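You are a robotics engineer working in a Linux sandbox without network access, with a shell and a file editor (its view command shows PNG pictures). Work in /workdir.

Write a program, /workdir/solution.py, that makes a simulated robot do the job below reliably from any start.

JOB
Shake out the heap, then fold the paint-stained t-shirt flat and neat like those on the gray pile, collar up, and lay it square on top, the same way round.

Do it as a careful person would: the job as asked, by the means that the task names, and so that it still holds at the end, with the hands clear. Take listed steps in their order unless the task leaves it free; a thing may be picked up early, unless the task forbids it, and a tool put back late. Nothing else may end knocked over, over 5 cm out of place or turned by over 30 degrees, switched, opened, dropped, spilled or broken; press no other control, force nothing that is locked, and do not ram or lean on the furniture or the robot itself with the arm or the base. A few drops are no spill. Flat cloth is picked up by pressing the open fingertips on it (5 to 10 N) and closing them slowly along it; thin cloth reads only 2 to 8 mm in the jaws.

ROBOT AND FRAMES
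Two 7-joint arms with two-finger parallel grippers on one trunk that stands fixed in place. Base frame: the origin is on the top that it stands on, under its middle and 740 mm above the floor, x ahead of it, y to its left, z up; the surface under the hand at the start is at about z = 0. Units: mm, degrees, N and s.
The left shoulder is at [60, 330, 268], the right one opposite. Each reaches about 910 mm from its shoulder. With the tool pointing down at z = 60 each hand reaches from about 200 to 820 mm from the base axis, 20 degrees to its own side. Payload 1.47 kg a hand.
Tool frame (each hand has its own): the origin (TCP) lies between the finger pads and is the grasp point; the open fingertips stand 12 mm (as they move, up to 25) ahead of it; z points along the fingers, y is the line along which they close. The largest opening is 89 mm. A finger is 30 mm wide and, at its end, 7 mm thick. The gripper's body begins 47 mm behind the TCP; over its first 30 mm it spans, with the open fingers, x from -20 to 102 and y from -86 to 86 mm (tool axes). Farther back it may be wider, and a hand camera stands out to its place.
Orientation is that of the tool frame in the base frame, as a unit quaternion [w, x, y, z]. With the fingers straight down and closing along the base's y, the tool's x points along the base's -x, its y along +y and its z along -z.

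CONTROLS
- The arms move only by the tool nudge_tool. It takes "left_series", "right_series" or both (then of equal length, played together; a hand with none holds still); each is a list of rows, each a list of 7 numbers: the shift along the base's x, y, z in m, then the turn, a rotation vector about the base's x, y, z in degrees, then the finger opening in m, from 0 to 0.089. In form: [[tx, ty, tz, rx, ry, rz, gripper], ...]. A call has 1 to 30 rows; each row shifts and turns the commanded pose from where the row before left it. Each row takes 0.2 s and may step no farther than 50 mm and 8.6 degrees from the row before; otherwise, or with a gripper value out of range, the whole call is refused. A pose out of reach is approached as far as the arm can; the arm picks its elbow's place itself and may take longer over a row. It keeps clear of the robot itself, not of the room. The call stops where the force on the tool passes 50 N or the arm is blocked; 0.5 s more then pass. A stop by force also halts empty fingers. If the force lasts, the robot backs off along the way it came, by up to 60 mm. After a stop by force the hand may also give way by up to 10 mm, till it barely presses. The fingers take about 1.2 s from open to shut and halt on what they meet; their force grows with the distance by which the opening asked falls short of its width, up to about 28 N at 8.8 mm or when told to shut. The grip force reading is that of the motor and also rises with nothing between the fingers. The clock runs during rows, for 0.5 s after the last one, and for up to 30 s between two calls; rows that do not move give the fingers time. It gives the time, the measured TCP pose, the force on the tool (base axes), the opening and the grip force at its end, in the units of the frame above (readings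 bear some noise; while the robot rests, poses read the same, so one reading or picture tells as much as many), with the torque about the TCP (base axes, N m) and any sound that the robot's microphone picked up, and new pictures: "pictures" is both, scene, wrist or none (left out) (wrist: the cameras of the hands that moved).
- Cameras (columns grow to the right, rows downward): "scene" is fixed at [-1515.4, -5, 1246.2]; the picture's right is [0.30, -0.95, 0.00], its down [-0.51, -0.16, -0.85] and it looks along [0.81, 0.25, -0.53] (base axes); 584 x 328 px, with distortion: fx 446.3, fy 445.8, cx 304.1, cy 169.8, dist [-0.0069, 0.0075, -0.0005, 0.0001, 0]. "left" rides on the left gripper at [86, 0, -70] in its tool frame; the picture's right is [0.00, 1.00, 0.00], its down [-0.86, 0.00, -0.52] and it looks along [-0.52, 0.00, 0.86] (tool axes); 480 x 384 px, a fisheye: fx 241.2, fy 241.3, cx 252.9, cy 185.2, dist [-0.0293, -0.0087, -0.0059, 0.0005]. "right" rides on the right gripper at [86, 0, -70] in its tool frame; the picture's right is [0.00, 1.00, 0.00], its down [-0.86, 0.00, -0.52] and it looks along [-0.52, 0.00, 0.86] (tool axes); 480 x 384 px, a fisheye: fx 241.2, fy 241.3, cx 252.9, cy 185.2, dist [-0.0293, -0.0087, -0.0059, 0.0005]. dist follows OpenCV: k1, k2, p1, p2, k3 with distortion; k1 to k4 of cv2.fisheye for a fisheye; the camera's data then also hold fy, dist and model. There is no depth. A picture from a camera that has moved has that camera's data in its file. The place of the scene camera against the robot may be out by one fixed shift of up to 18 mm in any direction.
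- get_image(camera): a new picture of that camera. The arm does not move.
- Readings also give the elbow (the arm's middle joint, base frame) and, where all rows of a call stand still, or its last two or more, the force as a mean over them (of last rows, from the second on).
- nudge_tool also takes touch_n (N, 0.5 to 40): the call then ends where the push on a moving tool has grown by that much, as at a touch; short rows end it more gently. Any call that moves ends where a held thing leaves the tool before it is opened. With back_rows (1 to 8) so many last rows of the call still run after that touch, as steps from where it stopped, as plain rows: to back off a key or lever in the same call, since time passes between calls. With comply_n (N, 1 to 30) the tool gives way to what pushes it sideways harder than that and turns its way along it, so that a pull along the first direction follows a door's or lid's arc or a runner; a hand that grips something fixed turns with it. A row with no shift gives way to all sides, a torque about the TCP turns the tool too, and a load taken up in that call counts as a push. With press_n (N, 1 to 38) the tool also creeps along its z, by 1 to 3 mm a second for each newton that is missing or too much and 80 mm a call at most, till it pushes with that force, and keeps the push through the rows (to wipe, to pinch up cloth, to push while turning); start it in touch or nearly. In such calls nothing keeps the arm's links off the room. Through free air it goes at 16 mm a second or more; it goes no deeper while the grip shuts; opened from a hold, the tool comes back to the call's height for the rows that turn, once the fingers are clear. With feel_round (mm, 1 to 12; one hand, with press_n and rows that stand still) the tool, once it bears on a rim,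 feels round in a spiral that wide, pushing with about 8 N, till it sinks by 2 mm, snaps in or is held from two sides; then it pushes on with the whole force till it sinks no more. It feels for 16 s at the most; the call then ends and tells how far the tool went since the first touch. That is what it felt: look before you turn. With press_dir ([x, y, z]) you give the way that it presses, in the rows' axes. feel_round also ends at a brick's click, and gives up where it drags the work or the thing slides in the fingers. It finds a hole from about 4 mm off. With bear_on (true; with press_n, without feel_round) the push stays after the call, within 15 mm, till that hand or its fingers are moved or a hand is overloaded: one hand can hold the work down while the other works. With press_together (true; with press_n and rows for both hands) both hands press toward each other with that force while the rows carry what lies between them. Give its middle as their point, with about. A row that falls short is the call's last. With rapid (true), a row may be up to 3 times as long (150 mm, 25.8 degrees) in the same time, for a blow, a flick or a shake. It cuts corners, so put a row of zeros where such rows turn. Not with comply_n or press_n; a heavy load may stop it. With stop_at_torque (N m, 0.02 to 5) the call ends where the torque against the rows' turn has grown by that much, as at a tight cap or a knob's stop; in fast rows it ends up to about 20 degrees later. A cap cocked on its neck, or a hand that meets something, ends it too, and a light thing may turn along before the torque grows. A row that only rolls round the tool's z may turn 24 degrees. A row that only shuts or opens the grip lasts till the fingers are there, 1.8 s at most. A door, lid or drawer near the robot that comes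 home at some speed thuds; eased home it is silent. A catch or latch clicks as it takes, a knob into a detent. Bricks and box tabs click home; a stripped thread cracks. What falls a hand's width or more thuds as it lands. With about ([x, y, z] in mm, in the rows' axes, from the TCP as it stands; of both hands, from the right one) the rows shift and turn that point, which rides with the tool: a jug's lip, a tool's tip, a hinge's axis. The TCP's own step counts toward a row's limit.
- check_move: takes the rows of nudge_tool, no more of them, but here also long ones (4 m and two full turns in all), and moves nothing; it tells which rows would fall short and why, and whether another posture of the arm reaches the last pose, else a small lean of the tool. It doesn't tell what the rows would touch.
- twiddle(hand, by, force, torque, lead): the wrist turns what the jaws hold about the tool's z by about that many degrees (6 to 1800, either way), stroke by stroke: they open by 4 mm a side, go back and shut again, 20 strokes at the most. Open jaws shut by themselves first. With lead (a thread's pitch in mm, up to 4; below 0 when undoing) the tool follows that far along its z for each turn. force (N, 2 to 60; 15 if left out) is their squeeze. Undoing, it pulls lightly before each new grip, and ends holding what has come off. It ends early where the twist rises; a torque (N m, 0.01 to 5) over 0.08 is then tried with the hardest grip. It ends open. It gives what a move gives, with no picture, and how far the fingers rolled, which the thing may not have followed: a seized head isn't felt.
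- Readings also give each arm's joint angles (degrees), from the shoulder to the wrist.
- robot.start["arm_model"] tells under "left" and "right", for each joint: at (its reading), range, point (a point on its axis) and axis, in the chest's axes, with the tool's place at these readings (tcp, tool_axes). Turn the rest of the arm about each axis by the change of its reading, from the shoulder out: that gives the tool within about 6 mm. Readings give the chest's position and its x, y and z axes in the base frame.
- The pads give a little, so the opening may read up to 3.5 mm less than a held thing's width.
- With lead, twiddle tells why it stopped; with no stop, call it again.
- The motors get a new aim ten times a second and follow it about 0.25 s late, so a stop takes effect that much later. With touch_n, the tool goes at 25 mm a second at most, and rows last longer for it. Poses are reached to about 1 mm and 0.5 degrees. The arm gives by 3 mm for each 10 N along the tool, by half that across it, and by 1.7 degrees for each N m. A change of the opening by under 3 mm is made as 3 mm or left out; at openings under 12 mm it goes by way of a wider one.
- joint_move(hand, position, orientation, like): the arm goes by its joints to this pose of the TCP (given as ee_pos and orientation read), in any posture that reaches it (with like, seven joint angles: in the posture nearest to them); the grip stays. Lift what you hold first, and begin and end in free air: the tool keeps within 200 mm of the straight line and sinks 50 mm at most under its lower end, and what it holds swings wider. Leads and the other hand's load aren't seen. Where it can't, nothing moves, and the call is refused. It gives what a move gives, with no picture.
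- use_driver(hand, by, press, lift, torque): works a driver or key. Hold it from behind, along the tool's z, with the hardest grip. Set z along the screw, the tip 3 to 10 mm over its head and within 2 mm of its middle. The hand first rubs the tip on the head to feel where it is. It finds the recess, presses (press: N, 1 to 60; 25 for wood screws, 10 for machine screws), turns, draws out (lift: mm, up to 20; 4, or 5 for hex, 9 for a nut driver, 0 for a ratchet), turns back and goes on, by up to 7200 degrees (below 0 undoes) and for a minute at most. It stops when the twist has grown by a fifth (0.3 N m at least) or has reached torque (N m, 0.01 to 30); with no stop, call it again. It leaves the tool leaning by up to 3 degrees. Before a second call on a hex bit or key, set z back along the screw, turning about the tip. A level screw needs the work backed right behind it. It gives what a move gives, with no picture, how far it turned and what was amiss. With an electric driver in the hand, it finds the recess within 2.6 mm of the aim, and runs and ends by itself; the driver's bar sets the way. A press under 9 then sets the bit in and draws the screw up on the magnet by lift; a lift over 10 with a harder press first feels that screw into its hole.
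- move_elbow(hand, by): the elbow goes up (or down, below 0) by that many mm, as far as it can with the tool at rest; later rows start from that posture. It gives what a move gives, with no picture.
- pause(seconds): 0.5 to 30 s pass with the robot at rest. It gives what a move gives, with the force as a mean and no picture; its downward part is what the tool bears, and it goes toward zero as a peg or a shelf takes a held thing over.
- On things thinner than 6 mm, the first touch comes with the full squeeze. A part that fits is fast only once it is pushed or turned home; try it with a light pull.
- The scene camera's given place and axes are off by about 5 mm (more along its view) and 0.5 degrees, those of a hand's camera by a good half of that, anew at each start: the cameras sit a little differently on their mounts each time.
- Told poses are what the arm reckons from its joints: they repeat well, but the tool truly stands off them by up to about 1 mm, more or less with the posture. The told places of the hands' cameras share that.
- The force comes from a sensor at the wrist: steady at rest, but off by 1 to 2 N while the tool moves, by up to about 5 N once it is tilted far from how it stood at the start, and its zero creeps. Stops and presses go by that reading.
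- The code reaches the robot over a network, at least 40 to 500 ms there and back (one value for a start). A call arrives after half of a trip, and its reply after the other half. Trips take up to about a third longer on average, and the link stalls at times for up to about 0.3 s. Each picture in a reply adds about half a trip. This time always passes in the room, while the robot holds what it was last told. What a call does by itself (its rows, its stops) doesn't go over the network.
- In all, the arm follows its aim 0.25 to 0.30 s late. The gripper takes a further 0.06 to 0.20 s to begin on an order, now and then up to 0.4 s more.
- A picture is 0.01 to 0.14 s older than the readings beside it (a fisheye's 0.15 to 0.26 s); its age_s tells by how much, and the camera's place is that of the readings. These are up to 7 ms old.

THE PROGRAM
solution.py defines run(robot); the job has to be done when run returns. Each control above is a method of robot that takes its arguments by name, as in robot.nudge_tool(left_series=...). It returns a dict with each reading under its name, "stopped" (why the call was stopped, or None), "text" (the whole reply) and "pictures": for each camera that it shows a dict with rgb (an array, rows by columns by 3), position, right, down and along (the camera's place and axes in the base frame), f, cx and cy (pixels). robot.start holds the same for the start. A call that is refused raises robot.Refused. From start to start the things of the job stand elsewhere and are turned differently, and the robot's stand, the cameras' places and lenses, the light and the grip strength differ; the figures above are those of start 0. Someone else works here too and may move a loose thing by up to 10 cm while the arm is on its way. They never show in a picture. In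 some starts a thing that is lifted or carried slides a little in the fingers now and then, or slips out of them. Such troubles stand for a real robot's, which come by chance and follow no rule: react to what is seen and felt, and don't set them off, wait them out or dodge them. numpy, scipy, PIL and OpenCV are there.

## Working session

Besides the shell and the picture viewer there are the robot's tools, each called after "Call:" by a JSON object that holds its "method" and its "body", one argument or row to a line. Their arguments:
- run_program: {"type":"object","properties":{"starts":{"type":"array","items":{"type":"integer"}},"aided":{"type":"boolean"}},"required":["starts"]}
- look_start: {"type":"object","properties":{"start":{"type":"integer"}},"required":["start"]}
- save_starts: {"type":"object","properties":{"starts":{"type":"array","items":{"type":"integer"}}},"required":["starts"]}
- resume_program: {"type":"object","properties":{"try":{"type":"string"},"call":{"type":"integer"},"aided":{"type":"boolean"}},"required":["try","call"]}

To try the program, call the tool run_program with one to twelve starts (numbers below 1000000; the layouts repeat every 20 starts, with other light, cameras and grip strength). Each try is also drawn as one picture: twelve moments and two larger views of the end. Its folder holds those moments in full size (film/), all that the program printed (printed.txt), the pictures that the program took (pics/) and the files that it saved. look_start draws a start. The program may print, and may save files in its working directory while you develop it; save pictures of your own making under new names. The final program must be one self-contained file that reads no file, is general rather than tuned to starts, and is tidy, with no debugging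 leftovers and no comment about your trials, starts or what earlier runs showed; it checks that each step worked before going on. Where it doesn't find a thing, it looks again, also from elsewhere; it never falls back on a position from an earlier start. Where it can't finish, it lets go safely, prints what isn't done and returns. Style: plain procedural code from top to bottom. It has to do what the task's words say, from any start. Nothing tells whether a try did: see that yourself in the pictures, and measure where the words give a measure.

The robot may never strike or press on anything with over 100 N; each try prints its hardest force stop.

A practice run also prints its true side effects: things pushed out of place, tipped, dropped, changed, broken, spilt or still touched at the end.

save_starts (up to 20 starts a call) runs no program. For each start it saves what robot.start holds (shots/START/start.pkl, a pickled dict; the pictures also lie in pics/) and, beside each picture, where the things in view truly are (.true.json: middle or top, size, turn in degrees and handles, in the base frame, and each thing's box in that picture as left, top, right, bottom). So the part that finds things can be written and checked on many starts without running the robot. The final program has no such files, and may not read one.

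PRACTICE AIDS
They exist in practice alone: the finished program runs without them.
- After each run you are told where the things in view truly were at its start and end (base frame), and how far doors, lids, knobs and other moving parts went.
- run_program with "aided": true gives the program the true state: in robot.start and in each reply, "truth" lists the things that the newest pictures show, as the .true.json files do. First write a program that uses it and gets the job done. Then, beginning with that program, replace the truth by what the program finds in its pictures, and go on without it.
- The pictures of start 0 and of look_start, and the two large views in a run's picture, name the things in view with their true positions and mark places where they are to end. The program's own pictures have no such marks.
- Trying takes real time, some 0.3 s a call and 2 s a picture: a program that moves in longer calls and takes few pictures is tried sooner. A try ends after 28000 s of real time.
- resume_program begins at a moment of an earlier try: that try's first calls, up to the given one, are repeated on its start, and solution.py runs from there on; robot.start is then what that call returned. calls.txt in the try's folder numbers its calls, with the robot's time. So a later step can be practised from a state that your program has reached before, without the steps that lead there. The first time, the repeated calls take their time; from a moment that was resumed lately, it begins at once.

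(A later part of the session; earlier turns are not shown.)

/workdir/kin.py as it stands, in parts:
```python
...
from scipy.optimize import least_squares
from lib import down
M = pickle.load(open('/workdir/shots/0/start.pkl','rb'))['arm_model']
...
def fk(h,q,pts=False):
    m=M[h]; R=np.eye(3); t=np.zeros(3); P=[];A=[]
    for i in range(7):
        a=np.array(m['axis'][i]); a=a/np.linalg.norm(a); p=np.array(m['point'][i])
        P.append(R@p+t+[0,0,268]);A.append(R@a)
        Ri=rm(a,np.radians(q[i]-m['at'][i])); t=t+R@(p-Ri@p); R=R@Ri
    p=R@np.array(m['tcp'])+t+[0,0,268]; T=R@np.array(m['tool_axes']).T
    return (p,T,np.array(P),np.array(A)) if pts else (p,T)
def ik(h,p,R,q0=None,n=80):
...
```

View /workdir/v/m.png

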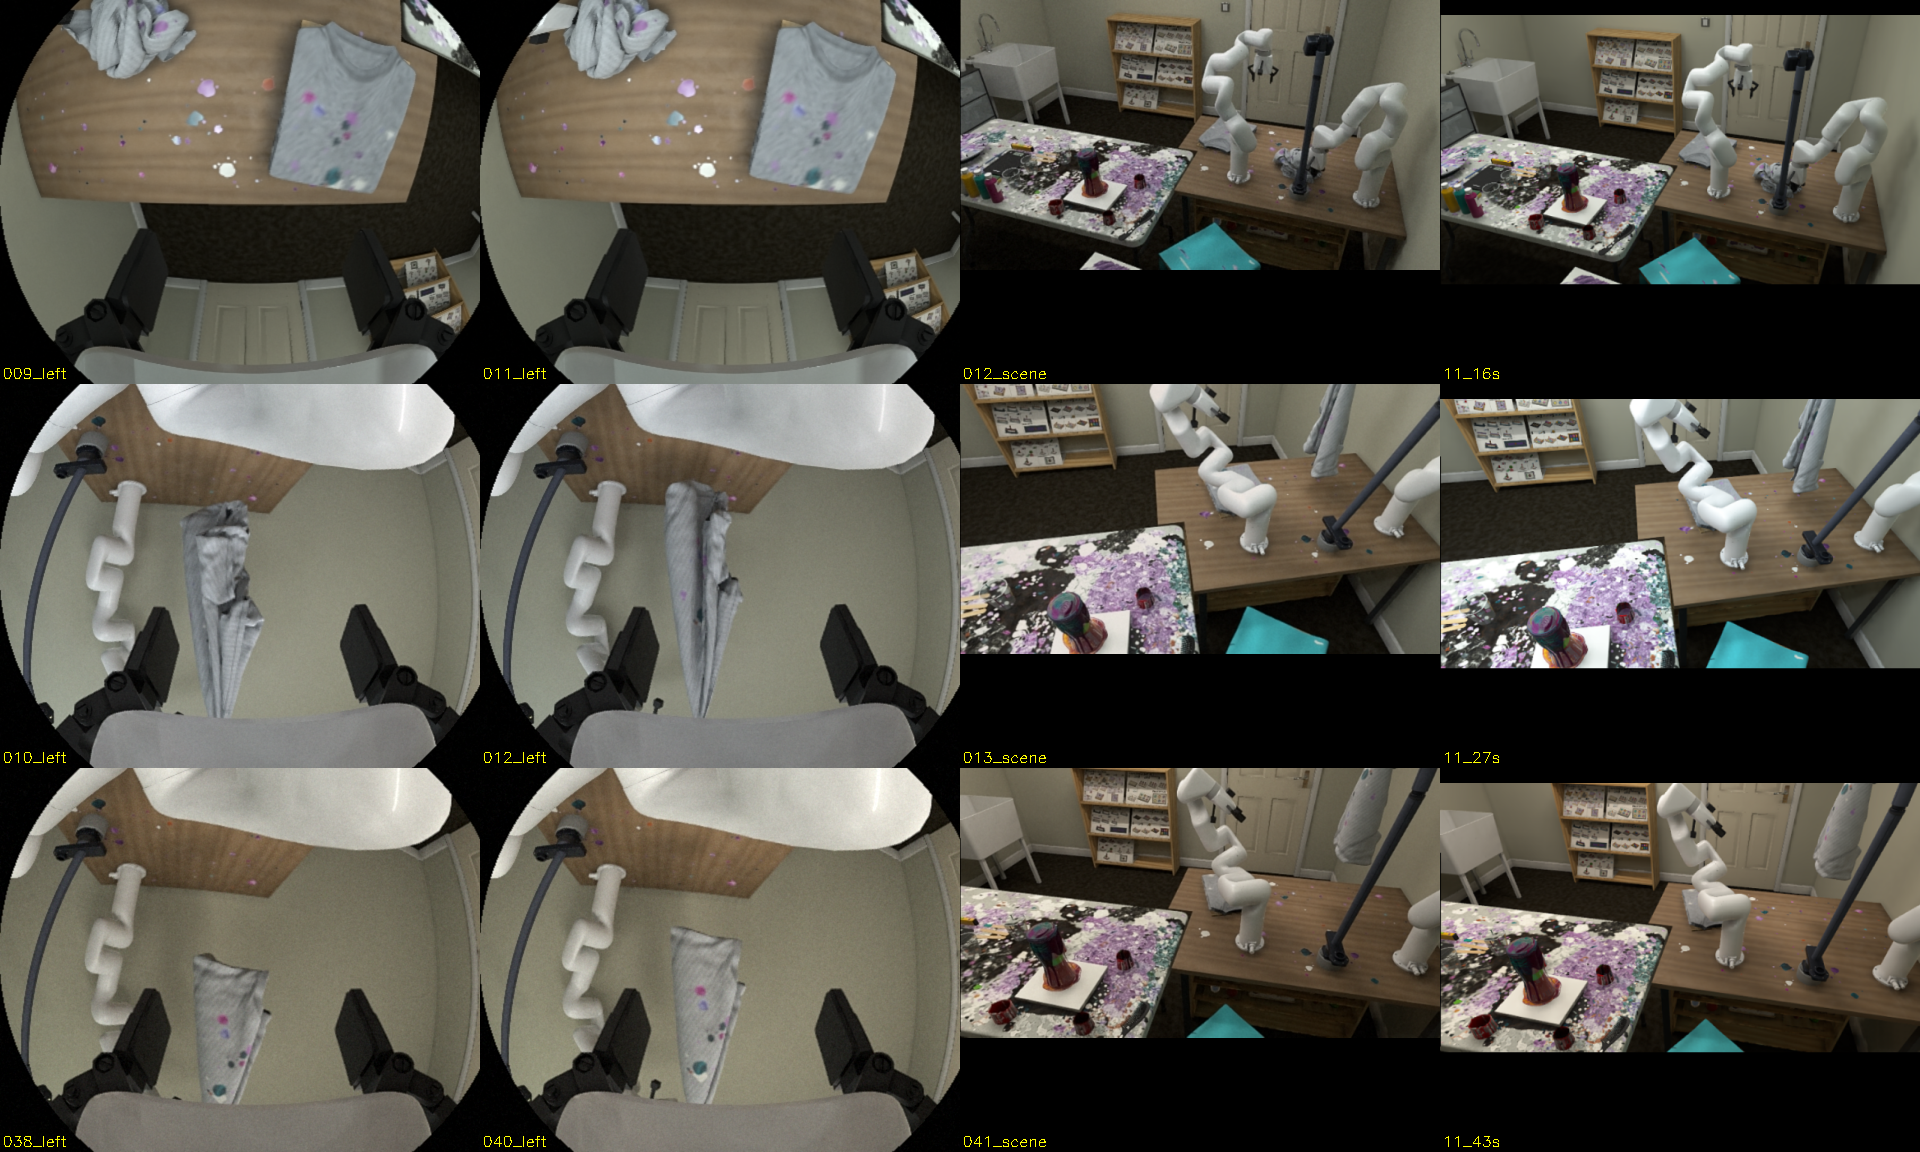

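```bash
cd /workdir; cp lib.py lib0.py; sed -i 's/from lib import/from lib0 import/' kin.py; cat > lib.py <<'EOF'
import time, json
import cv2
import numpy as np
from scipy.spatial.transform import Rotation as Rot

HANDS = ('left', 'right')
OTHER = {'left': 'right', 'right': 'left'}
SIDE = {'left': 1.0, 'right': -1.0}
S = {}


def turn_of(pose):
    """Orientation for (heading, pitch, roll): camera side and lean toward the heading."""
    return Rot.from_euler('ZYZ', [pose[3], -pose[4], pose[5]], degrees=True) * Rot.from_quat([1, 0, 0, 0])


def measured(hand):
    w, x, y, z = S['reply'][hand + '_orientation']
    return np.array(S['reply'][hand + '_ee_pos'], float), Rot.from_quat([x, y, z, w])


def width(hand):
    return S['reply'][hand + '_gripper_width']


def force(hand):
    return np.array(S['reply'][hand + '_wrist_force'], float)


def tip(opening):
    """How far the fingertips stand ahead of the TCP."""
    return float(np.interp(opening, [0, 30, 50, 70, 89], [25, 24.5, 22, 18, 12]))


def log(tag=''):
    r = S['reply']
    print('%s #%d t=%.1f wall=%.0f' % (tag, S['calls'], r['t'], time.time() - S['t0']), *[
        '| %s %s w=%.1f ff=%.0f F=%s elb=%s' % (h[0], np.round(measured(h)[0]).astype(int).tolist(), width(h), r[h + '_finger_force'], np.round(force(h), 1).tolist(), np.round(r[h + '_elbow']).astype(int).tolist()) for h in HANDS], flush=True)


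def keep(reply):
    S['calls'] += 1
    with open('log.jsonl', 'a') as f:
        f.write(json.dumps(dict({k: v for k, v in reply.items() if k != 'pictures'}, call=S['calls'], pose={h: S['pose'][h].tolist() for h in HANDS}), default=str) + '\n')
    for t in reply.get('truth', []):
        if 'paint' in t['name']:
            S['truth'] = t
            if reply.get('pictures'):
                print('   truth', np.round(t['own_corners']).astype(int).tolist(), 'neck', np.round(t['neck']).astype(int).tolist(), 'open', t['lies_open'], 'top', t['top_z'])


def begin(robot):
    S.update(robot=robot, reply=robot.start, t0=time.time(), calls=-1, pose={}, aim={})
    for hand in HANDS:
        place, turn = measured(hand)
        m = turn.as_matrix()
        if robot.start['t'] < 0.01:
            angles = [-180 * SIDE[hand], 0, 0]
        else:
            heading = np.degrees(np.arctan2(m[0, 1], -m[1, 1]))
            angles = [heading, np.degrees(np.arctan2(m[2, 0], -m[2, 2])), 0]
        w = width(hand)
        S['pose'][hand] = np.array([*place, *angles, 0 if w < 20 else 89 if w > 87 else w], float)
        S['aim'][hand] = (place, turn)
    keep(robot.start)


def at(p=None, heading=None, pitch=None, roll=None, grip=None, z=None, rows=1):
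    """A waypoint; what is left out stays as it is. rows: the least number of rows to get there."""
    values = [None] * 3 if p is None else (list(p) + [None])[:3]
    if z is not None:
        values[2] = z
    return [np.nan if v is None else float(v) for v in values + [heading, pitch, roll, grip]], rows


def move(left=None, right=None, step=48.0, turn=8.2, pictures=None, **options):
    """Take one or both hands through their waypoints, side by side. True if nothing stopped them."""
    paths = {h: p if isinstance(p, list) else [p] for h, p in zip(HANDS, (left, right)) if p is not None}
    poses = {h: [S['pose'][h]] for h in paths}
    for k in range(max(len(p) for p in paths.values())):
        goals, n = {}, 1
        for h, path in paths.items():
            goal, least = path[k] if k < len(path) else at()
            here = poses[h][-1]
            goals[h] = np.where(np.isnan(goal), here, goal)
            d = goals[h] - here
            swing = np.hypot(abs(d[3]) + abs(d[5]), d[4])
            n = max(n, least, int(np.ceil(np.linalg.norm(d[:3]) / step)), int(np.ceil(swing / turn)))
        for h in paths:
            here = poses[h][-1]
            poses[h] += [here + (goals[h] - here) * (i + 1) / n for i in range(n)]
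    count = len(poses[h])
    for first in range(1, count, 30):
        call = dict(options)
        for h in paths:
            place, turned = S['aim'][h]
            rows = []
            for pose in poses[h][first:first + 30]:
                shift, spin = pose[:3] - place, (turn_of(pose) * turned.inv()).as_rotvec(degrees=True)
                big = 3 if options.get('rapid') else 1
                shift *= min(1, 49.9 * big / (np.linalg.norm(shift) + 1e-9))
                spin *= min(1, 8.55 * big / (np.linalg.norm(spin) + 1e-9))
                if np.linalg.norm(shift) < 0.02 and np.linalg.norm(spin) < 0.01:
                    shift, spin = np.zeros(3), np.zeros(3)
                place, turned = place + shift, Rot.from_rotvec(spin, degrees=True) * turned
                rows.append([*map(float, shift / 1000), *map(float, spin), float(np.clip(pose[6], 0, 89)) / 1000])
            call[h + '_series'] = rows
            S['pose'][h], S['aim'][h] = pose.copy(), (place, turned)
        if pictures and first + 30 >= count:
            call['pictures'] = pictures
        reply = S['reply'] = S['robot'].nudge_tool(**call)
        keep(reply)
        for h in paths:
            place, turned = measured(h)
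            if reply['stopped'] or np.linalg.norm(place - S['aim'][h][0]) > 12:
                if not (reply['stopped'] and 'touch_n' in options):
                    print('   OFF', h, np.round(place - S['aim'][h][0]), reply['stopped'], [l for l in reply['text'].split('\n') if not l.startswith(('left', 'right', 'chest', 't:', 'truth'))])
                S['aim'][h] = (place, turned)
                S['pose'][h][:3] = place
        if reply['stopped']:
            return False
    return True


def picture(camera):
    reply = S['robot'].get_image(camera=camera)
    keep(reply)
    return reply['pictures'][camera]
EOF
cat > e.py <<'EOF'
def run(robot):
    begin(robot)
    k = {406.5: 0, 386.6: 1, 345.3: 2, 386.2: 3, 405.6: 4, 396.1: 5}[robot.start['left_ee_pos'][0]]
    move(left=at((400, 330, 400), 0), right=at((420, -200, 400), 0)); log('turned')
    move(left=at((420, 380, 520), 0, 20), right=at((420, -130, 520), 0, 20)); log('look')
    picture('left'); picture('right')
    if k == 0:
        move(left=at((400, 50, 520), -10, 25), right=at((400, -330, 400), 0, 0)); log('look'); picture('left')
        for p in [((230, 40, 200), -50, 0), ((350, 40, 600), -40, 35), ((450, 50, 930), -35, 88), ((560, -100, 830), -35, 80), ((250, 150, 400), -35, 20), ((200, 100, 200), -90, 0), ((600, -200, 100), -45, 30), ((250, -400, 100), -75, 30)]:
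            if p[0][1] < -150: move(right=at((500, -350, 600), 0, 40))
            move(left=at(*p)); log(str(p))
    if k == 1:
        for p in [((560, -150, 900), 20, 85), ((560, 50, 830), 35, 75), ((330, -300, 400), 10, 20), ((330, -380, 100), 0, 0), ((250, -400, 100), 90, 0), ((600, -400, 100), 90, 0), ((600, -440, 100), -90, 25), ((400, -200, 100), 0, 0), ((250, -200, 200), 0, 0), ((200, -150, 200), 45, 0)]:
            move(right=at(*p)); log(str(p))
    if k == 2:
        for z, x, pit, dy in [(400, 400, 0, 400), (700, 550, 55, 400), (750, 650, 65, 250), (400, 450, 30, 250), (200, 250, 0, 230), (200, 200, 0, 200)]:
            move(left=at((x, dy - 30 if dy > 300 else dy - 130, z), 0, pit), right=at((x, -dy - 30 if dy > 300 else -dy - 130, z), 0, pit)); log(str((z, x, pit, dy)))
    if k == 3:
        move(left=at((500, 600, 300), 0, 0))
        for p in [((400, 100, 300), 50, 30), ((305, 357, 100), 70, 30), ((450, 410, 200), 60, 55), ((500, 420, 400), 60, 70), ((305, 357, 100), 16, 45), ((305, 357, 100), 106, 30)]:
            move(right=at(*p)); log(str(p))
    if k == 4:
        for y in (-250, -200, -150, -100, -50):
            for x in (300, 250, 200):
                move(right=at((x, y, 200), 0, 0)); log(str((x, y)))
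    if k == 5:
        for p in [((250, -380, 200), 90, 0), ((450, -380, 600), 90, 30), ((620, -380, 700), 60, 50), ((200, -380, 200), 90, 0), ((200, -380, 200), 90, -30), ((200, -380, 200), 0, -20), ((170, -250, 200), 0, -20)]:
            move(right=at(*p)); log(str(p))
    move(left=at(), pictures='scene')
EOF
cat lib.py e.py > solution.py
```

```text
(no output)
```

Call:
{"method": "run_program", "body": {
  "starts": [0,1,2,3,4,5]
}}

```text
start 0: the program ran to its end; ended at 37 s after 17 calls; force stops 0; side effects: none; picture: runs/005_start0/film.png
truly, at the start (base frame, mm): paint-stained t-shirt middle [230.0, 40.0, 40.0], its own corners (two of the hem, then the upper outer ends) [[167.0, -87.0, 2.0], [223.0, 41.0, 1.0], [291.0, -59.0, 2.0], [146.0, -16.0, 1.0]], the middle of its top edge [267.0, 177.0, 2.0], 13% lying open; folded gray t-shirt middle [423.0, 487.0, 38.0], turned 80.0 degrees; folded gray t-shirt middle [426.0, 490.0, 19.0], turned 79.0 degrees; shirt board middle [422.0, 491.0, 5.0], turned 80.0 degrees
truly, at the end (base frame, mm): paint-stained t-shirt middle [230.0, 40.0, 40.0], its own corners (two of the hem, then the upper outer ends) [[167.0, -87.0, 2.0], [223.0, 41.0, 1.0], [291.0, -59.0, 2.0], [146.0, -16.0, 1.0]], the middle of its top edge [267.0, 177.0, 2.0], 13% lying open
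turned #1 t=5.0 wall=5 | l [400, 330, 400] w=88.8 ff=0 F=[0.2, -0.1, -0.2] elb=[-15, 358, 555] | r [420, -199, 401] w=88.8 ff=0 F=[0.0, -0.1, 0.3] elb=[23, -329, 563]
look #2 t=7.0 wall=6 | l [420, 380, 521] w=88.8 ff=0 F=[0.8, 0.0, -0.1] elb=[-37, 362, 548] | r [419, -130, 520] w=88.8 ff=0 F=[0.2, -0.2, 0.3] elb=[8, -325, 561]
look #5 t=10.1 wall=13 | l [400, 52, 521] w=88.8 ff=0 F=[0.6, 0.6, 0.1] elb=[11, 329, 562] | r [399, -329, 401] w=88.8 ff=0 F=[0.1, 0.1, 0.2] elb=[-16, -342, 556]
((230, 40, 200), -50, 0) #7 t=12.5 wall=17 | l [230, 43, 200] w=88.8 ff=0 F=[0.3, 0.0, 0.0] elb=[-20, 369, 552] | r [399, -329, 401] w=88.8 ff=0 F=[0.2, 0.1, 0.3] elb=[-16, -342, 556]
((350, 40, 600), -40, 35) #8 t=15.7 wall=22 | l [350, 42, 600] w=88.8 ff=0 F=[0.9, 0.6, 0.0] elb=[-17, 365, 554] | r [399, -329, 401] w=88.8 ff=0 F=[0.2, 0.2, 0.2] elb=[-16, -342, 556]
((450, 50, 930), -35, 88) #9 t=18.1 wall=24 | l [450, 51, 930] w=88.8 ff=0 F=[1.9, 2.0, 0.3] elb=[99, 301, 562] | r [399, -329, 401] w=88.8 ff=0 F=[0.1, 0.1, 0.1] elb=[-16, -342, 556]
   OFF left [-37.  51.  31.] None []
((560, -100, 830), -35, 80) #10 t=19.5 wall=27 | l [523, -49, 861] w=88.8 ff=0 F=[1.8, 0.6, -0.8] elb=[183, 222, 517] | r [399, -329, 401] w=88.8 ff=0 F=[0.1, 0.2, 0.1] elb=[-16, -342, 556]
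((250, 150, 400), -35, 20) #11 t=23.5 wall=31 | l [249, 152, 403] w=88.8 ff=0 F=[0.7, 0.4, 0.0] elb=[-128, 446, 467] | r [399, -329, 401] w=88.8 ff=0 F=[0.0, 0.0, 0.2] elb=[-16, -342, 556]
((200, 100, 200), -90, 0) #12 t=25.7 wall=34 | l [200, 102, 202] w=88.8 ff=0 F=[-0.2, -0.1, -0.4] elb=[-34, 450, 524] | r [399, -329, 401] w=88.8 ff=0 F=[-0.1, 0.0, 0.3] elb=[-16, -342, 556]
((600, -200, 100), -45, 30) #14 t=30.2 wall=40 | l [600, -198, 103] w=88.8 ff=0 F=[0.6, 0.9, -0.5] elb=[226, 142, 429] | r [500, -348, 601] w=88.8 ff=0 F=[0.0, 0.0, 0.4] elb=[-15, -343, 556]
((250, -400, 100), -75, 30) #16 t=35.0 wall=47 | l [250, -398, 103] w=88.8 ff=0 F=[0.8, 0.9, -0.4] elb=[112, 88, 433] | r [499, -350, 600] w=88.8 ff=0 F=[0.1, 0.1, 0.3] elb=[-16, -343, 555]

start 1: the program ran to its end; ended at 36 s after 15 calls; force stops 0; side effects: none; picture: runs/005_start1/film.png
truly, at the start (base frame, mm): paint-stained t-shirt middle [230.0, 40.0, 40.0], its own corners (two of the hem, then the upper outer ends) [[289.0, -88.0, 2.0], [225.0, 35.0, 1.0], [346.0, 25.0, 2.0], [221.0, -61.0, 1.0]], the middle of its top edge [147.0, 155.0, 2.0], 13% lying open; folded gray t-shirt middle [412.0, 409.0, 38.0], turned 93.0 degrees; folded gray t-shirt middle [415.0, 412.0, 19.0], turned 92.0 degrees; shirt board middle [410.0, 413.0, 5.0], turned 93.0 degrees
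truly, at the end (base frame, mm): paint-stained t-shirt middle [230.0, 40.0, 40.0], its own corners (two of the hem, then the upper outer ends) [[289.0, -88.0, 2.0], [225.0, 35.0, 1.0], [346.0, 25.0, 2.0], [221.0, -61.0, 1.0]], the middle of its top edge [147.0, 155.0, 2.0], 13% lying open
rdest press of base, trunk or arm so far: 45 N', 'stops so far: 1', 'stopped in row 11 (right hand): the arm was blocked (forearm on something outside); the commanded pose is now the measured one']
((250, -400, 100), 90, 0) #9 t=20.0 wall=28 | l [420, 379, 520] w=88.7 ff=0 F=[0.4, 0.6, -0.7] elb=[-33, 401, 542] | r [257, -398, 99] w=88.7 ff=0 F=[0.0, 0.1, 0.1] elb=[-131, -339, 496]
   OFF right [-303.    1.   -1.] stopped in row 3 (right hand): the arm was blocked; the commanded pose is now the measured one ['the right forearm leant on something, up to 51 N', 'hardest press of base, trunk or arm so far: 45 N', 'stops so far: 2', 'stopped in row 3 (right hand): the arm was blocked; the commanded pose is now the measured one']
((600, -400, 100), 90, 0) #10 t=21.9 wall=29 | l [420, 379, 520] w=88.7 ff=0 F=[0.5, 0.6, -0.5] elb=[-33, 401, 542] | r [297, -399, 99] w=88.7 ff=0 F=[0.0, 0.2, -0.1] elb=[-72, -348, 534]
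((600, -440, 100), -90, 25) #11 t=27.2 wall=35 | l [420, 379, 520] w=88.7 ff=0 F=[0.4, 0.6, -0.6] elb=[-33, 401, 542] | r [601, -439, 100] w=88.7 ff=0 F=[-1.8, 3.5, 0.9] elb=[229, -321, 513]
((400, -200, 100), 0, 0) #12 t=30.2 wall=39 | l [420, 379, 520] w=88.7 ff=0 F=[0.4, 0.6, -0.5] elb=[-33, 401, 542] | r [399, -200, 99] w=88.7 ff=0 F=[-0.1, 0.0, 0.2] elb=[70, -321, 565]
   OFF right [ 26.   1. -23.] stopped in row 4 (right hand): the arm was blocked (forearm on something outside); the commanded pose is now the measured one ['the right forearm leant on something, up to 129 N', 'hardest press of base, trunk or arm so far: 127 N', 'stops so far: 3', 'stopped in row 4 (right hand): the arm was blocked (forearm on something outside); the commanded pose is now the measured one']
((250, -200, 200), 0, 0) #13 t=32.8 wall=42 | l [420, 378, 520] w=88.7 ff=0 F=[0.6, 0.8, -0.6] elb=[-33, 401, 542] | r [276, -199, 177] w=88.7 ff=0 F=[-0.1, 0.0, 0.1] elb=[-104, -369, 513]
   OFF right [ 64. -42. -19.] stopped in row 3 (right hand): the arm was blocked (forearm on something outside); the commanded pose is now the measured one ['the right forearm leant on something, up to 32 N', 'hardest press of base, trunk or arm so far: 127 N', 'stops so far: 4', 'stopped in row 3 (right hand): the arm was blocked (forearm on something outside); the commanded pose is now the measured one']
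((200, -150, 200), 45, 0) #14 t=34.7 wall=45 | l [420, 378, 520] w=88.7 ff=0 F=[0.4, 0.9, -0.6] elb=[-33, 401, 542] | r [264, -192, 181] w=88.7 ff=0 F=[-0.1, 0.1, 0.0] elb=[-116, -370, 505]

start 2: the program ran to its end; ended at 23 s after 11 calls; force stops 1, the hardest at 50 N; side effects: none; picture: runs/005_start2/film.png
truly, at the start (base frame, mm): paint-stained t-shirt middle [230.0, 40.0, 40.0], its own corners (two of the hem, then the upper outer ends) [[118.0, 126.0, 2.0], [232.0, 47.0, 1.0], [121.0, 0.0, 2.0], [191.0, 134.0, 1.0]], the middle of its top edge [357.0, -23.0, 2.0], 13% lying open; folded gray t-shirt middle [413.0, 337.0, 38.0], turned 98.0 degrees; folded gray t-shirt middle [415.0, 340.0, 19.0], turned 97.0 degrees; shirt board middle [411.0, 340.0, 5.0], turned 98.0 degrees
truly, at the end (base frame, mm): paint-stained t-shirt middle [230.0, 40.0, 40.0], its own corners (two of the hem, then the upper outer ends) [[118.0, 126.0, 2.0], [232.0, 47.0, 1.0], [121.0, 0.0, 2.0], [191.0, 134.0, 1.0]], the middle of its top edge [357.0, -23.0, 2.0], 13% lying open; folded gray t-shirt middle [413.0, 337.0, 38.0], turned 98.0 degrees; folded gray t-shirt middle [415.0, 340.0, 19.0], turned 97.0 degrees; shirt board middle [411.0, 340.0, 5.0], turned 98.0 degrees
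turned #1 t=5.3 wall=5 | l [400, 330, 399] w=88.9 ff=0 F=[0.3, 0.3, 0.1] elb=[-14, 360, 555] | r [421, -200, 400] w=88.9 ff=0 F=[0.0, -0.2, 0.1] elb=[18, -311, 562]
look #2 t=7.5 wall=8 | l [421, 380, 520] w=88.9 ff=0 F=[0.0, -0.1, -0.2] elb=[-38, 365, 547] | r [422, -131, 520] w=88.9 ff=0 F=[0.6, -0.5, 0.0] elb=[1, -306, 559]
   OFF right [ 2. 13.  2.] None []
(400, 400, 0, 400) #5 t=10.4 wall=16 | l [400, 370, 399] w=88.9 ff=0 F=[0.2, 0.2, -0.2] elb=[-15, 363, 554] | r [402, -417, 402] w=86.9 ff=0 F=[-2.8, 29.1, 3.3] elb=[-9, -324, 558]
   OFF left [-132.   -0. -262.] stopped in row 3 (right hand): the force on the tool passed its limit at 50 N (the readings are from after the stop); the commanded pose is now the measured one ['stops so far: 1, the hardest at 50 N', 'stopped in row 3 (right hand): the force on the tool passed its limit at 50 N (the readings are from after the stop); the commanded pose is now the measured one']
   OFF right [-136.   14. -281.] stopped in row 3 (right hand): the force on the tool passed its limit at 50 N (the readings are from after the stop); the commanded pose is now the measured one ['stops so far: 1, the hardest at 50 N', 'stopped in row 3 (right hand): the force on the tool passed its limit at 50 N (the readings are from after the stop); the commanded pose is now the measured one']
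(700, 550, 55, 400) #6 t=11.6 wall=19 | l [418, 370, 438] w=88.9 ff=0 F=[-1.0, -0.1, 3.6] elb=[-17, 362, 554] | r [414, -416, 419] w=88.0 ff=0 F=[-1.6, 6.2, -1.5] elb=[-12, -324, 557]
(750, 650, 65, 250) #7 t=15.5 wall=25 | l [649, 121, 745] w=88.9 ff=0 F=[0.2, 0.2, -0.1] elb=[207, 255, 516] | r [649, -380, 753] w=88.9 ff=0 F=[0.7, -0.4, -0.4] elb=[134, -338, 556]
(400, 450, 30, 250) #8 t=19.0 wall=28 | l [450, 121, 395] w=88.9 ff=0 F=[0.0, 0.0, -0.1] elb=[-25, 344, 553] | r [451, -380, 402] w=88.9 ff=0 F=[0.5, -0.8, -0.3] elb=[-81, -323, 530]
(200, 250, 0, 230) #9 t=21.0 wall=30 | l [249, 101, 195] w=88.9 ff=0 F=[0.0, 0.4, -0.4] elb=[-50, 381, 540] | r [250, -360, 202] w=88.9 ff=0 F=[0.3, -0.2, -0.1] elb=[-172, -302, 453]
(200, 200, 0, 200) #10 t=22.2 wall=32 | l [199, 71, 195] w=88.9 ff=0 F=[0.3, 0.1, -0.2] elb=[-58, 392, 534] | r [201, -330, 202] w=88.9 ff=0 F=[0.4, -0.4, 0.2] elb=[-217, -306, 374]

start 3: the program ran to its end; ended at 25 s after 12 calls; force stops 0; side effects: none; picture: runs/005_start3/film.png
truly, at the start (base frame, mm): paint-stained t-shirt middle [230.0, 40.0, 40.0], its own corners (two of the hem, then the upper outer ends) [[90.0, 62.0, 2.0], [228.0, 47.0, 1.0], [153.0, -48.0, 2.0], [151.0, 104.0, 1.0]], the middle of its top edge [372.0, 45.0, 2.0], 13% lying open; folded gray t-shirt middle [413.0, 452.0, 38.0], turned 110.0 degrees; folded gray t-shirt middle [414.0, 455.0, 19.0], turned 109.0 degrees; shirt board middle [410.0, 454.0, 5.0], turned 110.0 degrees
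truly, at the end (base frame, mm): paint-stained t-shirt middle [230.0, 40.0, 40.0], its own corners (two of the hem, then the upper outer ends) [[90.0, 62.0, 2.0], [228.0, 47.0, 1.0], [153.0, -48.0, 2.0], [151.0, 104.0, 1.0]], the middle of its top edge [372.0, 45.0, 2.0], 13% lying open; folded gray t-shirt middle [413.0, 452.0, 38.0], turned 110.0 degrees; folded gray t-shirt middle [414.0, 455.0, 19.0], turned 109.0 degrees; shirt board middle [410.0, 454.0, 5.0], turned 110.0 degrees
turned #1 t=5.0 wall=5 | l [400, 329, 401] w=88.7 ff=0 F=[0.0, -0.1, -0.2] elb=[-15, 346, 556] | r [419, -200, 400] w=88.7 ff=0 F=[-0.2, 0.1, -0.2] elb=[25, -337, 564]
look #2 t=6.5 wall=8 | l [420, 379, 522] w=88.7 ff=0 F=[-0.2, 0.0, -0.3] elb=[-37, 355, 548] | r [419, -130, 520] w=88.7 ff=0 F=[0.0, -0.3, -0.2] elb=[12, -333, 562]
((400, 100, 300), 50, 30) #6 t=11.1 wall=15 | l [499, 599, 301] w=88.7 ff=0 F=[-0.3, -0.2, -0.1] elb=[146, 359, 552] | r [399, 100, 300] w=88.7 ff=0 F=[0.6, -0.2, 0.2] elb=[63, -308, 565]
((305, 357, 100), 70, 30) #7 t=14.2 wall=20 | l [499, 599, 301] w=88.7 ff=0 F=[-0.4, 0.1, 0.0] elb=[146, 359, 552] | r [305, 356, 102] w=88.7 ff=0 F=[0.2, 0.1, -0.1] elb=[178, -123, 447]
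((450, 410, 200), 60, 55) #8 t=16.4 wall=22 | l [499, 599, 301] w=88.7 ff=0 F=[-0.2, -0.1, 0.2] elb=[146, 359, 552] | r [447, 410, 201] w=88.7 ff=0 F=[0.0, -0.1, -0.1] elb=[193, -103, 407]
((500, 420, 400), 60, 70) #9 t=18.3 wall=24 | l [499, 599, 301] w=88.7 ff=0 F=[-0.3, 0.0, 0.0] elb=[146, 359, 552] | r [498, 419, 401] w=88.7 ff=0 F=[0.0, 0.1, 0.2] elb=[210, -117, 412]
   OFF right [24.  7. 40.] None []
((305, 357, 100), 16, 45) #10 t=21.3 wall=27 | l [499, 599, 301] w=88.7 ff=0 F=[-0.1, 0.1, -0.1] elb=[146, 359, 552] | r [329, 364, 140] w=88.7 ff=0 F=[0.0, -0.1, 0.2] elb=[37, -74, 419]
((305, 357, 100), 106, 30) #11 t=24.4 wall=31 | l [499, 599, 301] w=88.7 ff=0 F=[-0.2, 0.2, 0.1] elb=[145, 359, 552] | r [305, 357, 101] w=88.7 ff=0 F=[-0.1, 0.2, 0.2] elb=[249, -148, 409]

start 4: the program ran to its end; ended at 29 s after 20 calls; force stops 0; side effects: none; picture: runs/005_start4/film.png
truly, at the start (base frame, mm): paint-stained t-shirt middle [230.0, 40.0, 40.0], its own corners (two of the hem, then the upper outer ends) [[104.0, 105.0, 2.0], [231.0, 47.0, 1.0], [129.0, -19.0, 2.0], [175.0, 125.0, 1.0]], the middle of its top edge [366.0, 0.0, 2.0], 13% lying open; folded gray t-shirt middle [444.0, 421.0, 38.0], turned 87.0 degrees; folded gray t-shirt middle [447.0, 424.0, 19.0], turned 85.0 degrees; shirt board middle [442.0, 424.0, 5.0], turned 86.0 degrees
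truly, at the end (base frame, mm): paint-stained t-shirt middle [230.0, 40.0, 40.0], its own corners (two of the hem, then the upper outer ends) [[104.0, 105.0, 2.0], [231.0, 47.0, 1.0], [129.0, -19.0, 2.0], [175.0, 125.0, 1.0]], the middle of its top edge [366.0, 0.0, 2.0], 13% lying open
6]
(300, -200) #8 t=14.9 wall=24 | l [419, 380, 520] w=89.0 ff=0 F=[-0.2, 0.3, 0.2] elb=[-35, 398, 542] | r [300, -200, 200] w=89.0 ff=0 F=[0.0, 0.1, 0.2] elb=[-92, -344, 524]
(250, -200) #9 t=15.9 wall=25 | l [419, 380, 520] w=89.0 ff=0 F=[-0.3, 0.3, 0.1] elb=[-35, 398, 542] | r [250, -200, 199] w=89.0 ff=0 F=[-0.2, -0.1, 0.3] elb=[-140, -368, 485]
   OFF right [27.  0. -1.] stopped in row 2 (right hand): the arm was blocked (forearm on something outside); the commanded pose is now the measured one ['the right forearm leant on something, up to 29 N', 'hardest press of base, trunk or arm so far: 38 N', 'stops so far: 4', 'stopped in row 2 (right hand): the arm was blocked (forearm on something outside); the commanded pose is now the measured one']
(200, -200) #10 t=17.9 wall=27 | l [419, 380, 520] w=89.0 ff=0 F=[0.0, 0.5, 0.3] elb=[-35, 398, 542] | r [227, -200, 199] w=89.0 ff=0 F=[0.0, 0.1, 0.1] elb=[-165, -366, 460]
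(300, -150) #11 t=18.9 wall=30 | l [419, 380, 520] w=89.0 ff=0 F=[0.0, 0.5, -0.1] elb=[-35, 398, 542] | r [300, -150, 199] w=89.0 ff=0 F=[0.0, 0.2, -0.1] elb=[-75, -325, 533]
(250, -150) #12 t=20.1 wall=31 | l [419, 380, 520] w=89.0 ff=0 F=[-0.1, 0.4, -0.1] elb=[-35, 398, 542] | r [250, -150, 199] w=89.0 ff=0 F=[0.2, 0.1, -0.1] elb=[-123, -350, 502]
(200, -150) #13 t=21.1 wall=32 | l [419, 380, 520] w=89.0 ff=0 F=[0.1, 0.2, -0.1] elb=[-35, 398, 542] | r [200, -150, 200] w=89.0 ff=0 F=[0.0, 0.1, 0.2] elb=[-158, -382, 463]
(300, -100) #14 t=22.4 wall=34 | l [419, 380, 520] w=89.0 ff=0 F=[-0.1, 0.0, 0.4] elb=[-35, 398, 542] | r [300, -100, 200] w=89.0 ff=0 F=[0.1, 0.3, 0.3] elb=[-50, -317, 544]
(250, -100) #15 t=23.5 wall=36 | l [419, 380, 520] w=89.0 ff=0 F=[-0.3, -0.4, 0.6] elb=[-35, 398, 542] | r [250, -100, 200] w=89.0 ff=0 F=[0.2, 0.2, 0.2] elb=[-97, -336, 521]
(200, -100) #16 t=24.6 wall=39 | l [419, 380, 520] w=89.0 ff=0 F=[0.0, -0.2, 0.4] elb=[-35, 398, 542] | r [200, -100, 199] w=89.0 ff=0 F=[0.0, 0.2, 0.1] elb=[-131, -365, 494]
(300, -50) #17 t=25.9 wall=41 | l [419, 380, 520] w=89.0 ff=0 F=[0.2, 0.2, 0.3] elb=[-35, 398, 542] | r [300, -50, 200] w=89.0 ff=0 F=[0.1, 0.2, 0.1] elb=[-21, -304, 553]
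(250, -50) #18 t=27.0 wall=43 | l [419, 380, 520] w=89.0 ff=0 F=[0.1, 0.2, 0.3] elb=[-35, 398, 542] | r [250, -50, 200] w=89.0 ff=0 F=[-0.2, 0.1, 0.0] elb=[-65, -321, 538]
(200, -50) #19 t=28.1 wall=45 | l [419, 380, 520] w=89.0 ff=0 F=[0.1, 0.1, 0.1] elb=[-35, 398, 542] | r [199, -50, 200] w=89.0 ff=0 F=[-0.2, 0.1, -0.2] elb=[-102, -343, 518]

start 5: the program ran to its end; ended at 23 s after 12 calls; force stops 0; side effects: none; picture: runs/005_start5/film.png
truly, at the start (base frame, mm): paint-stained t-shirt middle [230.0, 40.0, 40.0], its own corners (two of the hem, then the upper outer ends) [[134.0, 144.0, 2.0], [233.0, 46.0, 1.0], [115.0, 19.0, 2.0], [208.0, 139.0, 1.0]], the middle of its top edge [344.0, -44.0, 2.0], 13% lying open; folded gray t-shirt middle [425.0, 461.0, 38.0], turned 94.0 degrees; folded gray t-shirt middle [427.0, 464.0, 19.0], turned 92.0 degrees; shirt board middle [423.0, 464.0, 5.0], turned 93.0 degrees
truly, at the end (base frame, mm): paint-stained t-shirt middle [230.0, 40.0, 40.0], its own corners (two of the hem, then the upper outer ends) [[134.0, 144.0, 2.0], [233.0, 46.0, 1.0], [115.0, 19.0, 2.0], [208.0, 139.0, 1.0]], the middle of its top edge [344.0, -44.0, 2.0], 13% lying open
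e is now the measured one']
((250, -380, 200), 90, 0) #5 t=8.9 wall=12 | l [421, 381, 520] w=88.9 ff=0 F=[0.6, -0.3, 0.3] elb=[-37, 365, 547] | r [360, -215, 409] w=88.9 ff=0 F=[0.1, 0.0, 0.0] elb=[-79, -364, 529]
   OFF right [-16.  29. -33.] stopped in row 6 (right hand): the arm was blocked; the commanded pose is now the measured one ['the right forearm leant on something, up to 80 N', 'hardest press of base, trunk or arm so far: 44 N', 'stops so far: 2', 'stopped in row 6 (right hand): the arm was blocked; the commanded pose is now the measured one']
((450, -380, 600), 90, 30) #6 t=10.7 wall=15 | l [421, 381, 520] w=88.9 ff=0 F=[0.3, -0.1, 0.3] elb=[-37, 365, 547] | r [434, -351, 567] w=88.9 ff=0 F=[-0.2, 0.2, 0.4] elb=[83, -351, 564]
   OFF right [-153.   61. -102.] stopped in row 2 (right hand): the arm was blocked; the commanded pose is now the measured one ['the right forearm leant on something, up to 129 N', 'hardest press of base, trunk or arm so far: 55 N', 'stops so far: 3', 'stopped in row 2 (right hand): the arm was blocked; the commanded pose is now the measured one']
((620, -380, 700), 60, 50) #7 t=12.6 wall=17 | l [421, 381, 520] w=88.9 ff=0 F=[0.2, -0.1, 0.7] elb=[-37, 365, 547] | r [467, -319, 598] w=88.9 ff=0 F=[0.1, 0.3, 0.4] elb=[156, -341, 550]
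   OFF right [253.  63. 381.] stopped in row 2 (right hand): the arm was blocked; the commanded pose is now the measured one ['the right forearm leant on something, up to 49 N', 'hardest press of base, trunk or arm so far: 55 N', 'stops so far: 4', 'stopped in row 2 (right hand): the arm was blocked; the commanded pose is now the measured one']
((200, -380, 200), 90, 0) #8 t=14.8 wall=22 | l [421, 381, 520] w=88.9 ff=0 F=[0.0, 0.0, 0.4] elb=[-37, 365, 547] | r [453, -317, 581] w=88.9 ff=0 F=[-0.1, 0.1, 0.6] elb=[99, -339, 563]
   OFF right [13.  3. 19.] None ['hardest press of base, trunk or arm so far: 55 N', 'stops so far: 4']
((200, -380, 200), 90, -30) #9 t=17.4 wall=27 | l [421, 381, 520] w=88.9 ff=0 F=[0.0, -0.2, 0.4] elb=[-37, 365, 547] | r [213, -377, 219] w=88.9 ff=0 F=[-0.5, -0.5, 0.1] elb=[-206, -235, 362]
((200, -380, 200), 0, -20) #10 t=20.4 wall=33 | l [421, 381, 520] w=88.9 ff=0 F=[0.3, -0.2, 0.4] elb=[-37, 365, 547] | r [199, -380, 200] w=88.9 ff=0 F=[-0.1, -0.2, 0.4] elb=[-42, -109, 439]
((170, -250, 200), 0, -20) #11 t=21.9 wall=35 | l [421, 381, 520] w=88.9 ff=0 F=[0.1, -0.1, 0.5] elb=[-37, 365, 547] | r [169, -249, 201] w=88.9 ff=0 F=[-0.1, -0.3, 0.4] elb=[-160, -184, 405]
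```

```bash
cd /workdir; ls runs/005_start1; cat > a1.py <<'EOF'
import json, glob, numpy as np
from kin import *
import lib
np.set_printoptions(precision=0,suppress=True,linewidth=200)
for d in sorted(glob.glob('runs/005_*')):
    L=[json.loads(l) for l in open(d+'/log.jsonl')]
    prev=None
    for r in L:
        q=np.array(r['right_joint angles'])
        if prev is not None and np.abs(q-prev['right_joint angles']).max()<1: prev=r; continue
        p,T,P,A=fk('right',q,True)
        pred=''
        if prev is not None and not r['stopped']:
            a=np.array(prev['pose']['right']); b=np.array(r['pose']['right']); qq=np.array(prev['right_joint angles'])
            a[:3]=prev['right_ee_pos']
            for s in np.linspace(0,1,25)[1:]:
                c=a+(b-a)*s; qq,_,_=ik('right',c[:3],lib.turn_of(c),qq,n=6)
            pred=(qq-q)
        ax=A[3]*(-1 if A[3][1]>0 else 1)
        if d[-1] in '145' and (r['stopped'] or P[3][1]+130*ax[1]<-455) or d[-1] in '23':
            print(d[-1],r['call'],'STOP' if r['stopped'] else '    ',q,'elb',P[3],'ax',np.round(A[3]*100),'wr',P[4],'pred',pred)
        prev=r
EOF
python3 a1.py
```

```text
calls.txt
film
film.png
log.jsonl
pics
printed.txt
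solution.pyTraceback (most recent call last):
  File "/workdir/a1.py", line 9, in <module>
    q=np.array(r['right_joint angles'])
               ~^^^^^^^^^^^^^^^^^^^^^^
KeyError: 'right_joint angles'
```

```bash
cd /workdir; sed -i "s/^    L=\[json.*/    L=[r for r in map(json.loads,open(d+'\/log.jsonl')) if 'right_joint angles' in r]/" a1.py; python3 a1.py; sed -n 4p runs/005_start1/log.jsonl | cut -c1-400
```

```text
1 7      [  5. -55.   0. 137.   2.  79.  -5.] elb [-150. -347.  478.] ax [ -8. 100.  -0.] wr [ 176. -320.  606.] pred [-0.  0.  0. -0.  0.  0.  0.]
1 8      [ -4. -27.  -8. 166.  -5.  41.  -7.] elb [ -28. -331.  553.] ax [19. 98.  6.] wr [ 254. -372.  347.] pred [ 0. -0.  0.  0. -0.  0.  0.]
1 9 STOP [ -3. -49. -21. 176. -21.  53. -85.] elb [-131. -339.  496.] ax [28. 92. 27.] wr [ 182. -390.  346.] pred 
1 10 STOP [  0. -36. -20. 170. -16.  45. -93.] elb [ -72. -348.  534.] ax [27. 94. 20.] wr [ 221. -392.  346.] pred 
1 13 STOP [ 18. -44.  14. 161.  10.  63.  23.] elb [-104. -369.  513.] ax [-46.  87. -17.] wr [ 203. -224.  424.] pred 
1 14 STOP [ 17. -47.  16. 162.  12.  65.  16.] elb [-116. -370.  505.] ax [-47.  86. -20.] wr [ 192. -221.  428.] pred 
2 0      [  11.    4.   19.   92.   -2.   84. -150.] elb [ 127. -300.  556.] ax [-50.  87.   3.] wr [ 430. -126.  596.] pred 
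2 1      [ -3. -18.  18. 106.   6.  91.  15.] elb [  18. -311.  562.] ax [-25.  96. -10.] wr [ 347. -219.  646.] pred [-1. -0.  1. -0.  0.  0. -0.]
2 2      [ -1. -21.  26.  92.   1.  88.  25.] elb [   1. -306.  559.] ax [-39.  91. -15.] wr [ 273. -162.  728.] pred [-0. -0.  0.  0.  0. -0. -0.]
2 5      [ -8. -24.  -4. 112.  -4.  91. -11.] elb [  -9. -324.  558.] ax [19. 98.  3.] wr [ 324. -390.  647.] pred [-1.  1. -2. -1.  2.  1. -3.]
2 6 STOP [ -8. -24.  -4. 110.  -3.  88. -11.] elb [ -12. -324.  557.] ax [19. 98.  3.] wr [ 317. -392.  658.] pred 
2 7      [-2.  4. -6. 57. 10. 55. -9.] elb [ 133. -338.  556.] ax [14. 99. -1.] wr [ 393. -372.  790.] pred [ 2. -1. -2.  2. -2. -2.  1.]
2 8      [ -4. -38.  -4. 133.   3.  56. -10.] elb [ -81. -323.  530.] ax [13. 99.  5.] wr [ 263. -372.  579.] pred [ 0. -1.  0.  1. -2. -1.  1.]
2 9      [ -7. -62.  -2. 165.  -1.  77.  -8.] elb [-172. -302.  453.] ax [15. 99.  4.] wr [ 176. -355.  449.] pred [ 0. -0.  1.  1. -0. -0.  1.]
2 10      [ -5. -79.   2. 170.   3.  90.  -4.] elb [-217. -306.  374.] ax [  7. 100.  -3.] wr [ 125. -329.  449.] pred [ 0. -1.  1.  0.  0.  0.  1.]
3 0      [  46.  -16.   -8.  113.   -2.   83. -142.] elb [  44. -357.  564.] ax [-62.  79.   4.] wr [ 320. -142.  596.] pred 
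3 1      [ 16. -17.   3. 106.   1.  91.  19.] elb [  25. -337.  564.] ax [-32.  95.  -2.] wr [ 347. -225.  647.] pred [ 2.  0. -1. -0. -1. -0.  0.]
3 2      [ 18. -19.  13.  93.  -6.  88.  30.] elb [  12. -333.  562.] ax [-50.  86.  -7.] wr [ 272. -168.  729.] pred [ 0.  0. -0. -0. -0.  0.  0.]
3 6      [ 33.  -7.  19. 124.   2.  33.   0.] elb [  63. -308.  565.] ax [-78.  62.  -4.] wr [278. -45. 476.] pred [ 1.  0. -1. -0. -0. -0.  0.]
3 7      [ 57.  43.  16.  90. -25.  20.  17.] elb [ 178. -123.  447.] ax [-91.  36.  18.] wr [263. 173. 279.] pred [-1.  0.  1. -0. -2. -0.  2.]
3 8      [ 59.  52.   2.  71. -26.   3.  25.] elb [ 193. -103.  408.] ax [-87.  50.   2.] wr [354. 185. 288.] pred [-1.  0.  1. -0. -0. -0. -0.]
3 9      [ 52.  51.  12.  52. -23.   8.  14.] elb [ 210. -117.  412.] ax [-86.  49.  16.] wr [386. 187. 415.] pred [-0.  1.  1. -1. -1.  0. -0.]
3 10      [102.  51. -38.  82. -25.  30.  81.] elb [ 36. -74. 419.] ax [-85.  21. -48.] wr [178. 223. 295.] pred [ 1.  3.  2. -2.  3.  6.  4.]
3 11      [ 36.  54.  42.  82. -20.  31. -33.] elb [ 249. -148.  409.] ax [-76.  37.  54.] wr [315. 173. 281.] pred [ 0.  0. -0. -0. -0.  0.  0.]
4 0      [  46.  -20.  -10.  123.   -4.   76. -142.] elb [  33. -372.  561.] ax [-60.  80.   6.] wr [ 314. -161.  556.] pred 
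4 1      [ 15. -17.   4. 106.   1.  91.  19.] elb [  26. -336.  564.] ax [-32.  95.  -2.] wr [ 348. -225.  648.] pred [ 1. -0. -1.  0. -0. -0.  0.]
4 5 STOP [ 16. -40.   7. 141.   2.  74.  20.] elb [ -86. -364.  525.] ax [-35.  93.  -8.] wr [ 241. -239.  536.] pred 
4 6 STOP [ 13. -48.   8. 153.   6.  75.  17.] elb [-120. -362.  503.] ax [-31.  94. -11.] wr [ 214. -254.  486.] pred 
4 7 STOP [ 11. -58.  11. 160.   9.  78.  16.] elb [-160. -364.  466.] ax [-29.  94. -16.] wr [ 175. -260.  467.] pred 
4 8      [ 11. -40.  16. 155.  11.  65.  18.] elb [ -91. -345.  524.] ax [-39.  90. -18.] wr [ 229. -223.  447.] pred [-0. -0. -0.  0.  0. -0.  0.]
4 9      [ 15. -53.  17. 161.  14.  71.  21.] elb [-140. -368.  485.] ax [-42.  88. -23.] wr [ 179. -227.  446.] pred [-0.  0. -0. -0.  0.  0.  0.]
4 10 STOP [ 14. -59.  21. 163.  18.  76.  20.] elb [-165. -366.  459.] ax [-40.  87. -30.] wr [ 156. -224.  446.] pred 
4 13      [ 20. -58.  27. 160.  24.  75.  29.] elb [-158. -383.  463.] ax [-53.  76. -39.] wr [ 133. -187.  447.] pred [-0.  0.  0. -0. -0.  0. -0.]
5 5 STOP [ 15. -39.   3. 124.   5.  82. -14.] elb [ -79. -364.  529.] ax [-29.  96.  -3.] wr [ 242. -264.  633.] pred 
5 6 STOP [ 20.  -6. -32.  66.  16. 116. -76.] elb [  83. -351.  564.] ax [20. 98.  5.] wr [ 337. -416.  798.] pred 
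5 7 STOP [ 14.  10. -39.  44.  36. 127. -81.] elb [ 156. -341.  550.] ax [ 42.  90. -11.] wr [ 369. -407.  821.] pred 
5 8 STOP [-33.  -3.  15.  64.  30. 117. -80.] elb [  99. -339.  563.] ax [30. 95. -1.] wr [ 349. -416.  797.] pred 
{"stopped": null, "text": "taken", "taken": "", "call": 3, "pose": {"left": [420.0, 380.0, 520.0, 0.0, 20.0, 0.0, 89.0], "right": [420.0, -130.0, 520.0, 0.0, 20.0, 0.0, 89.0]}}
```

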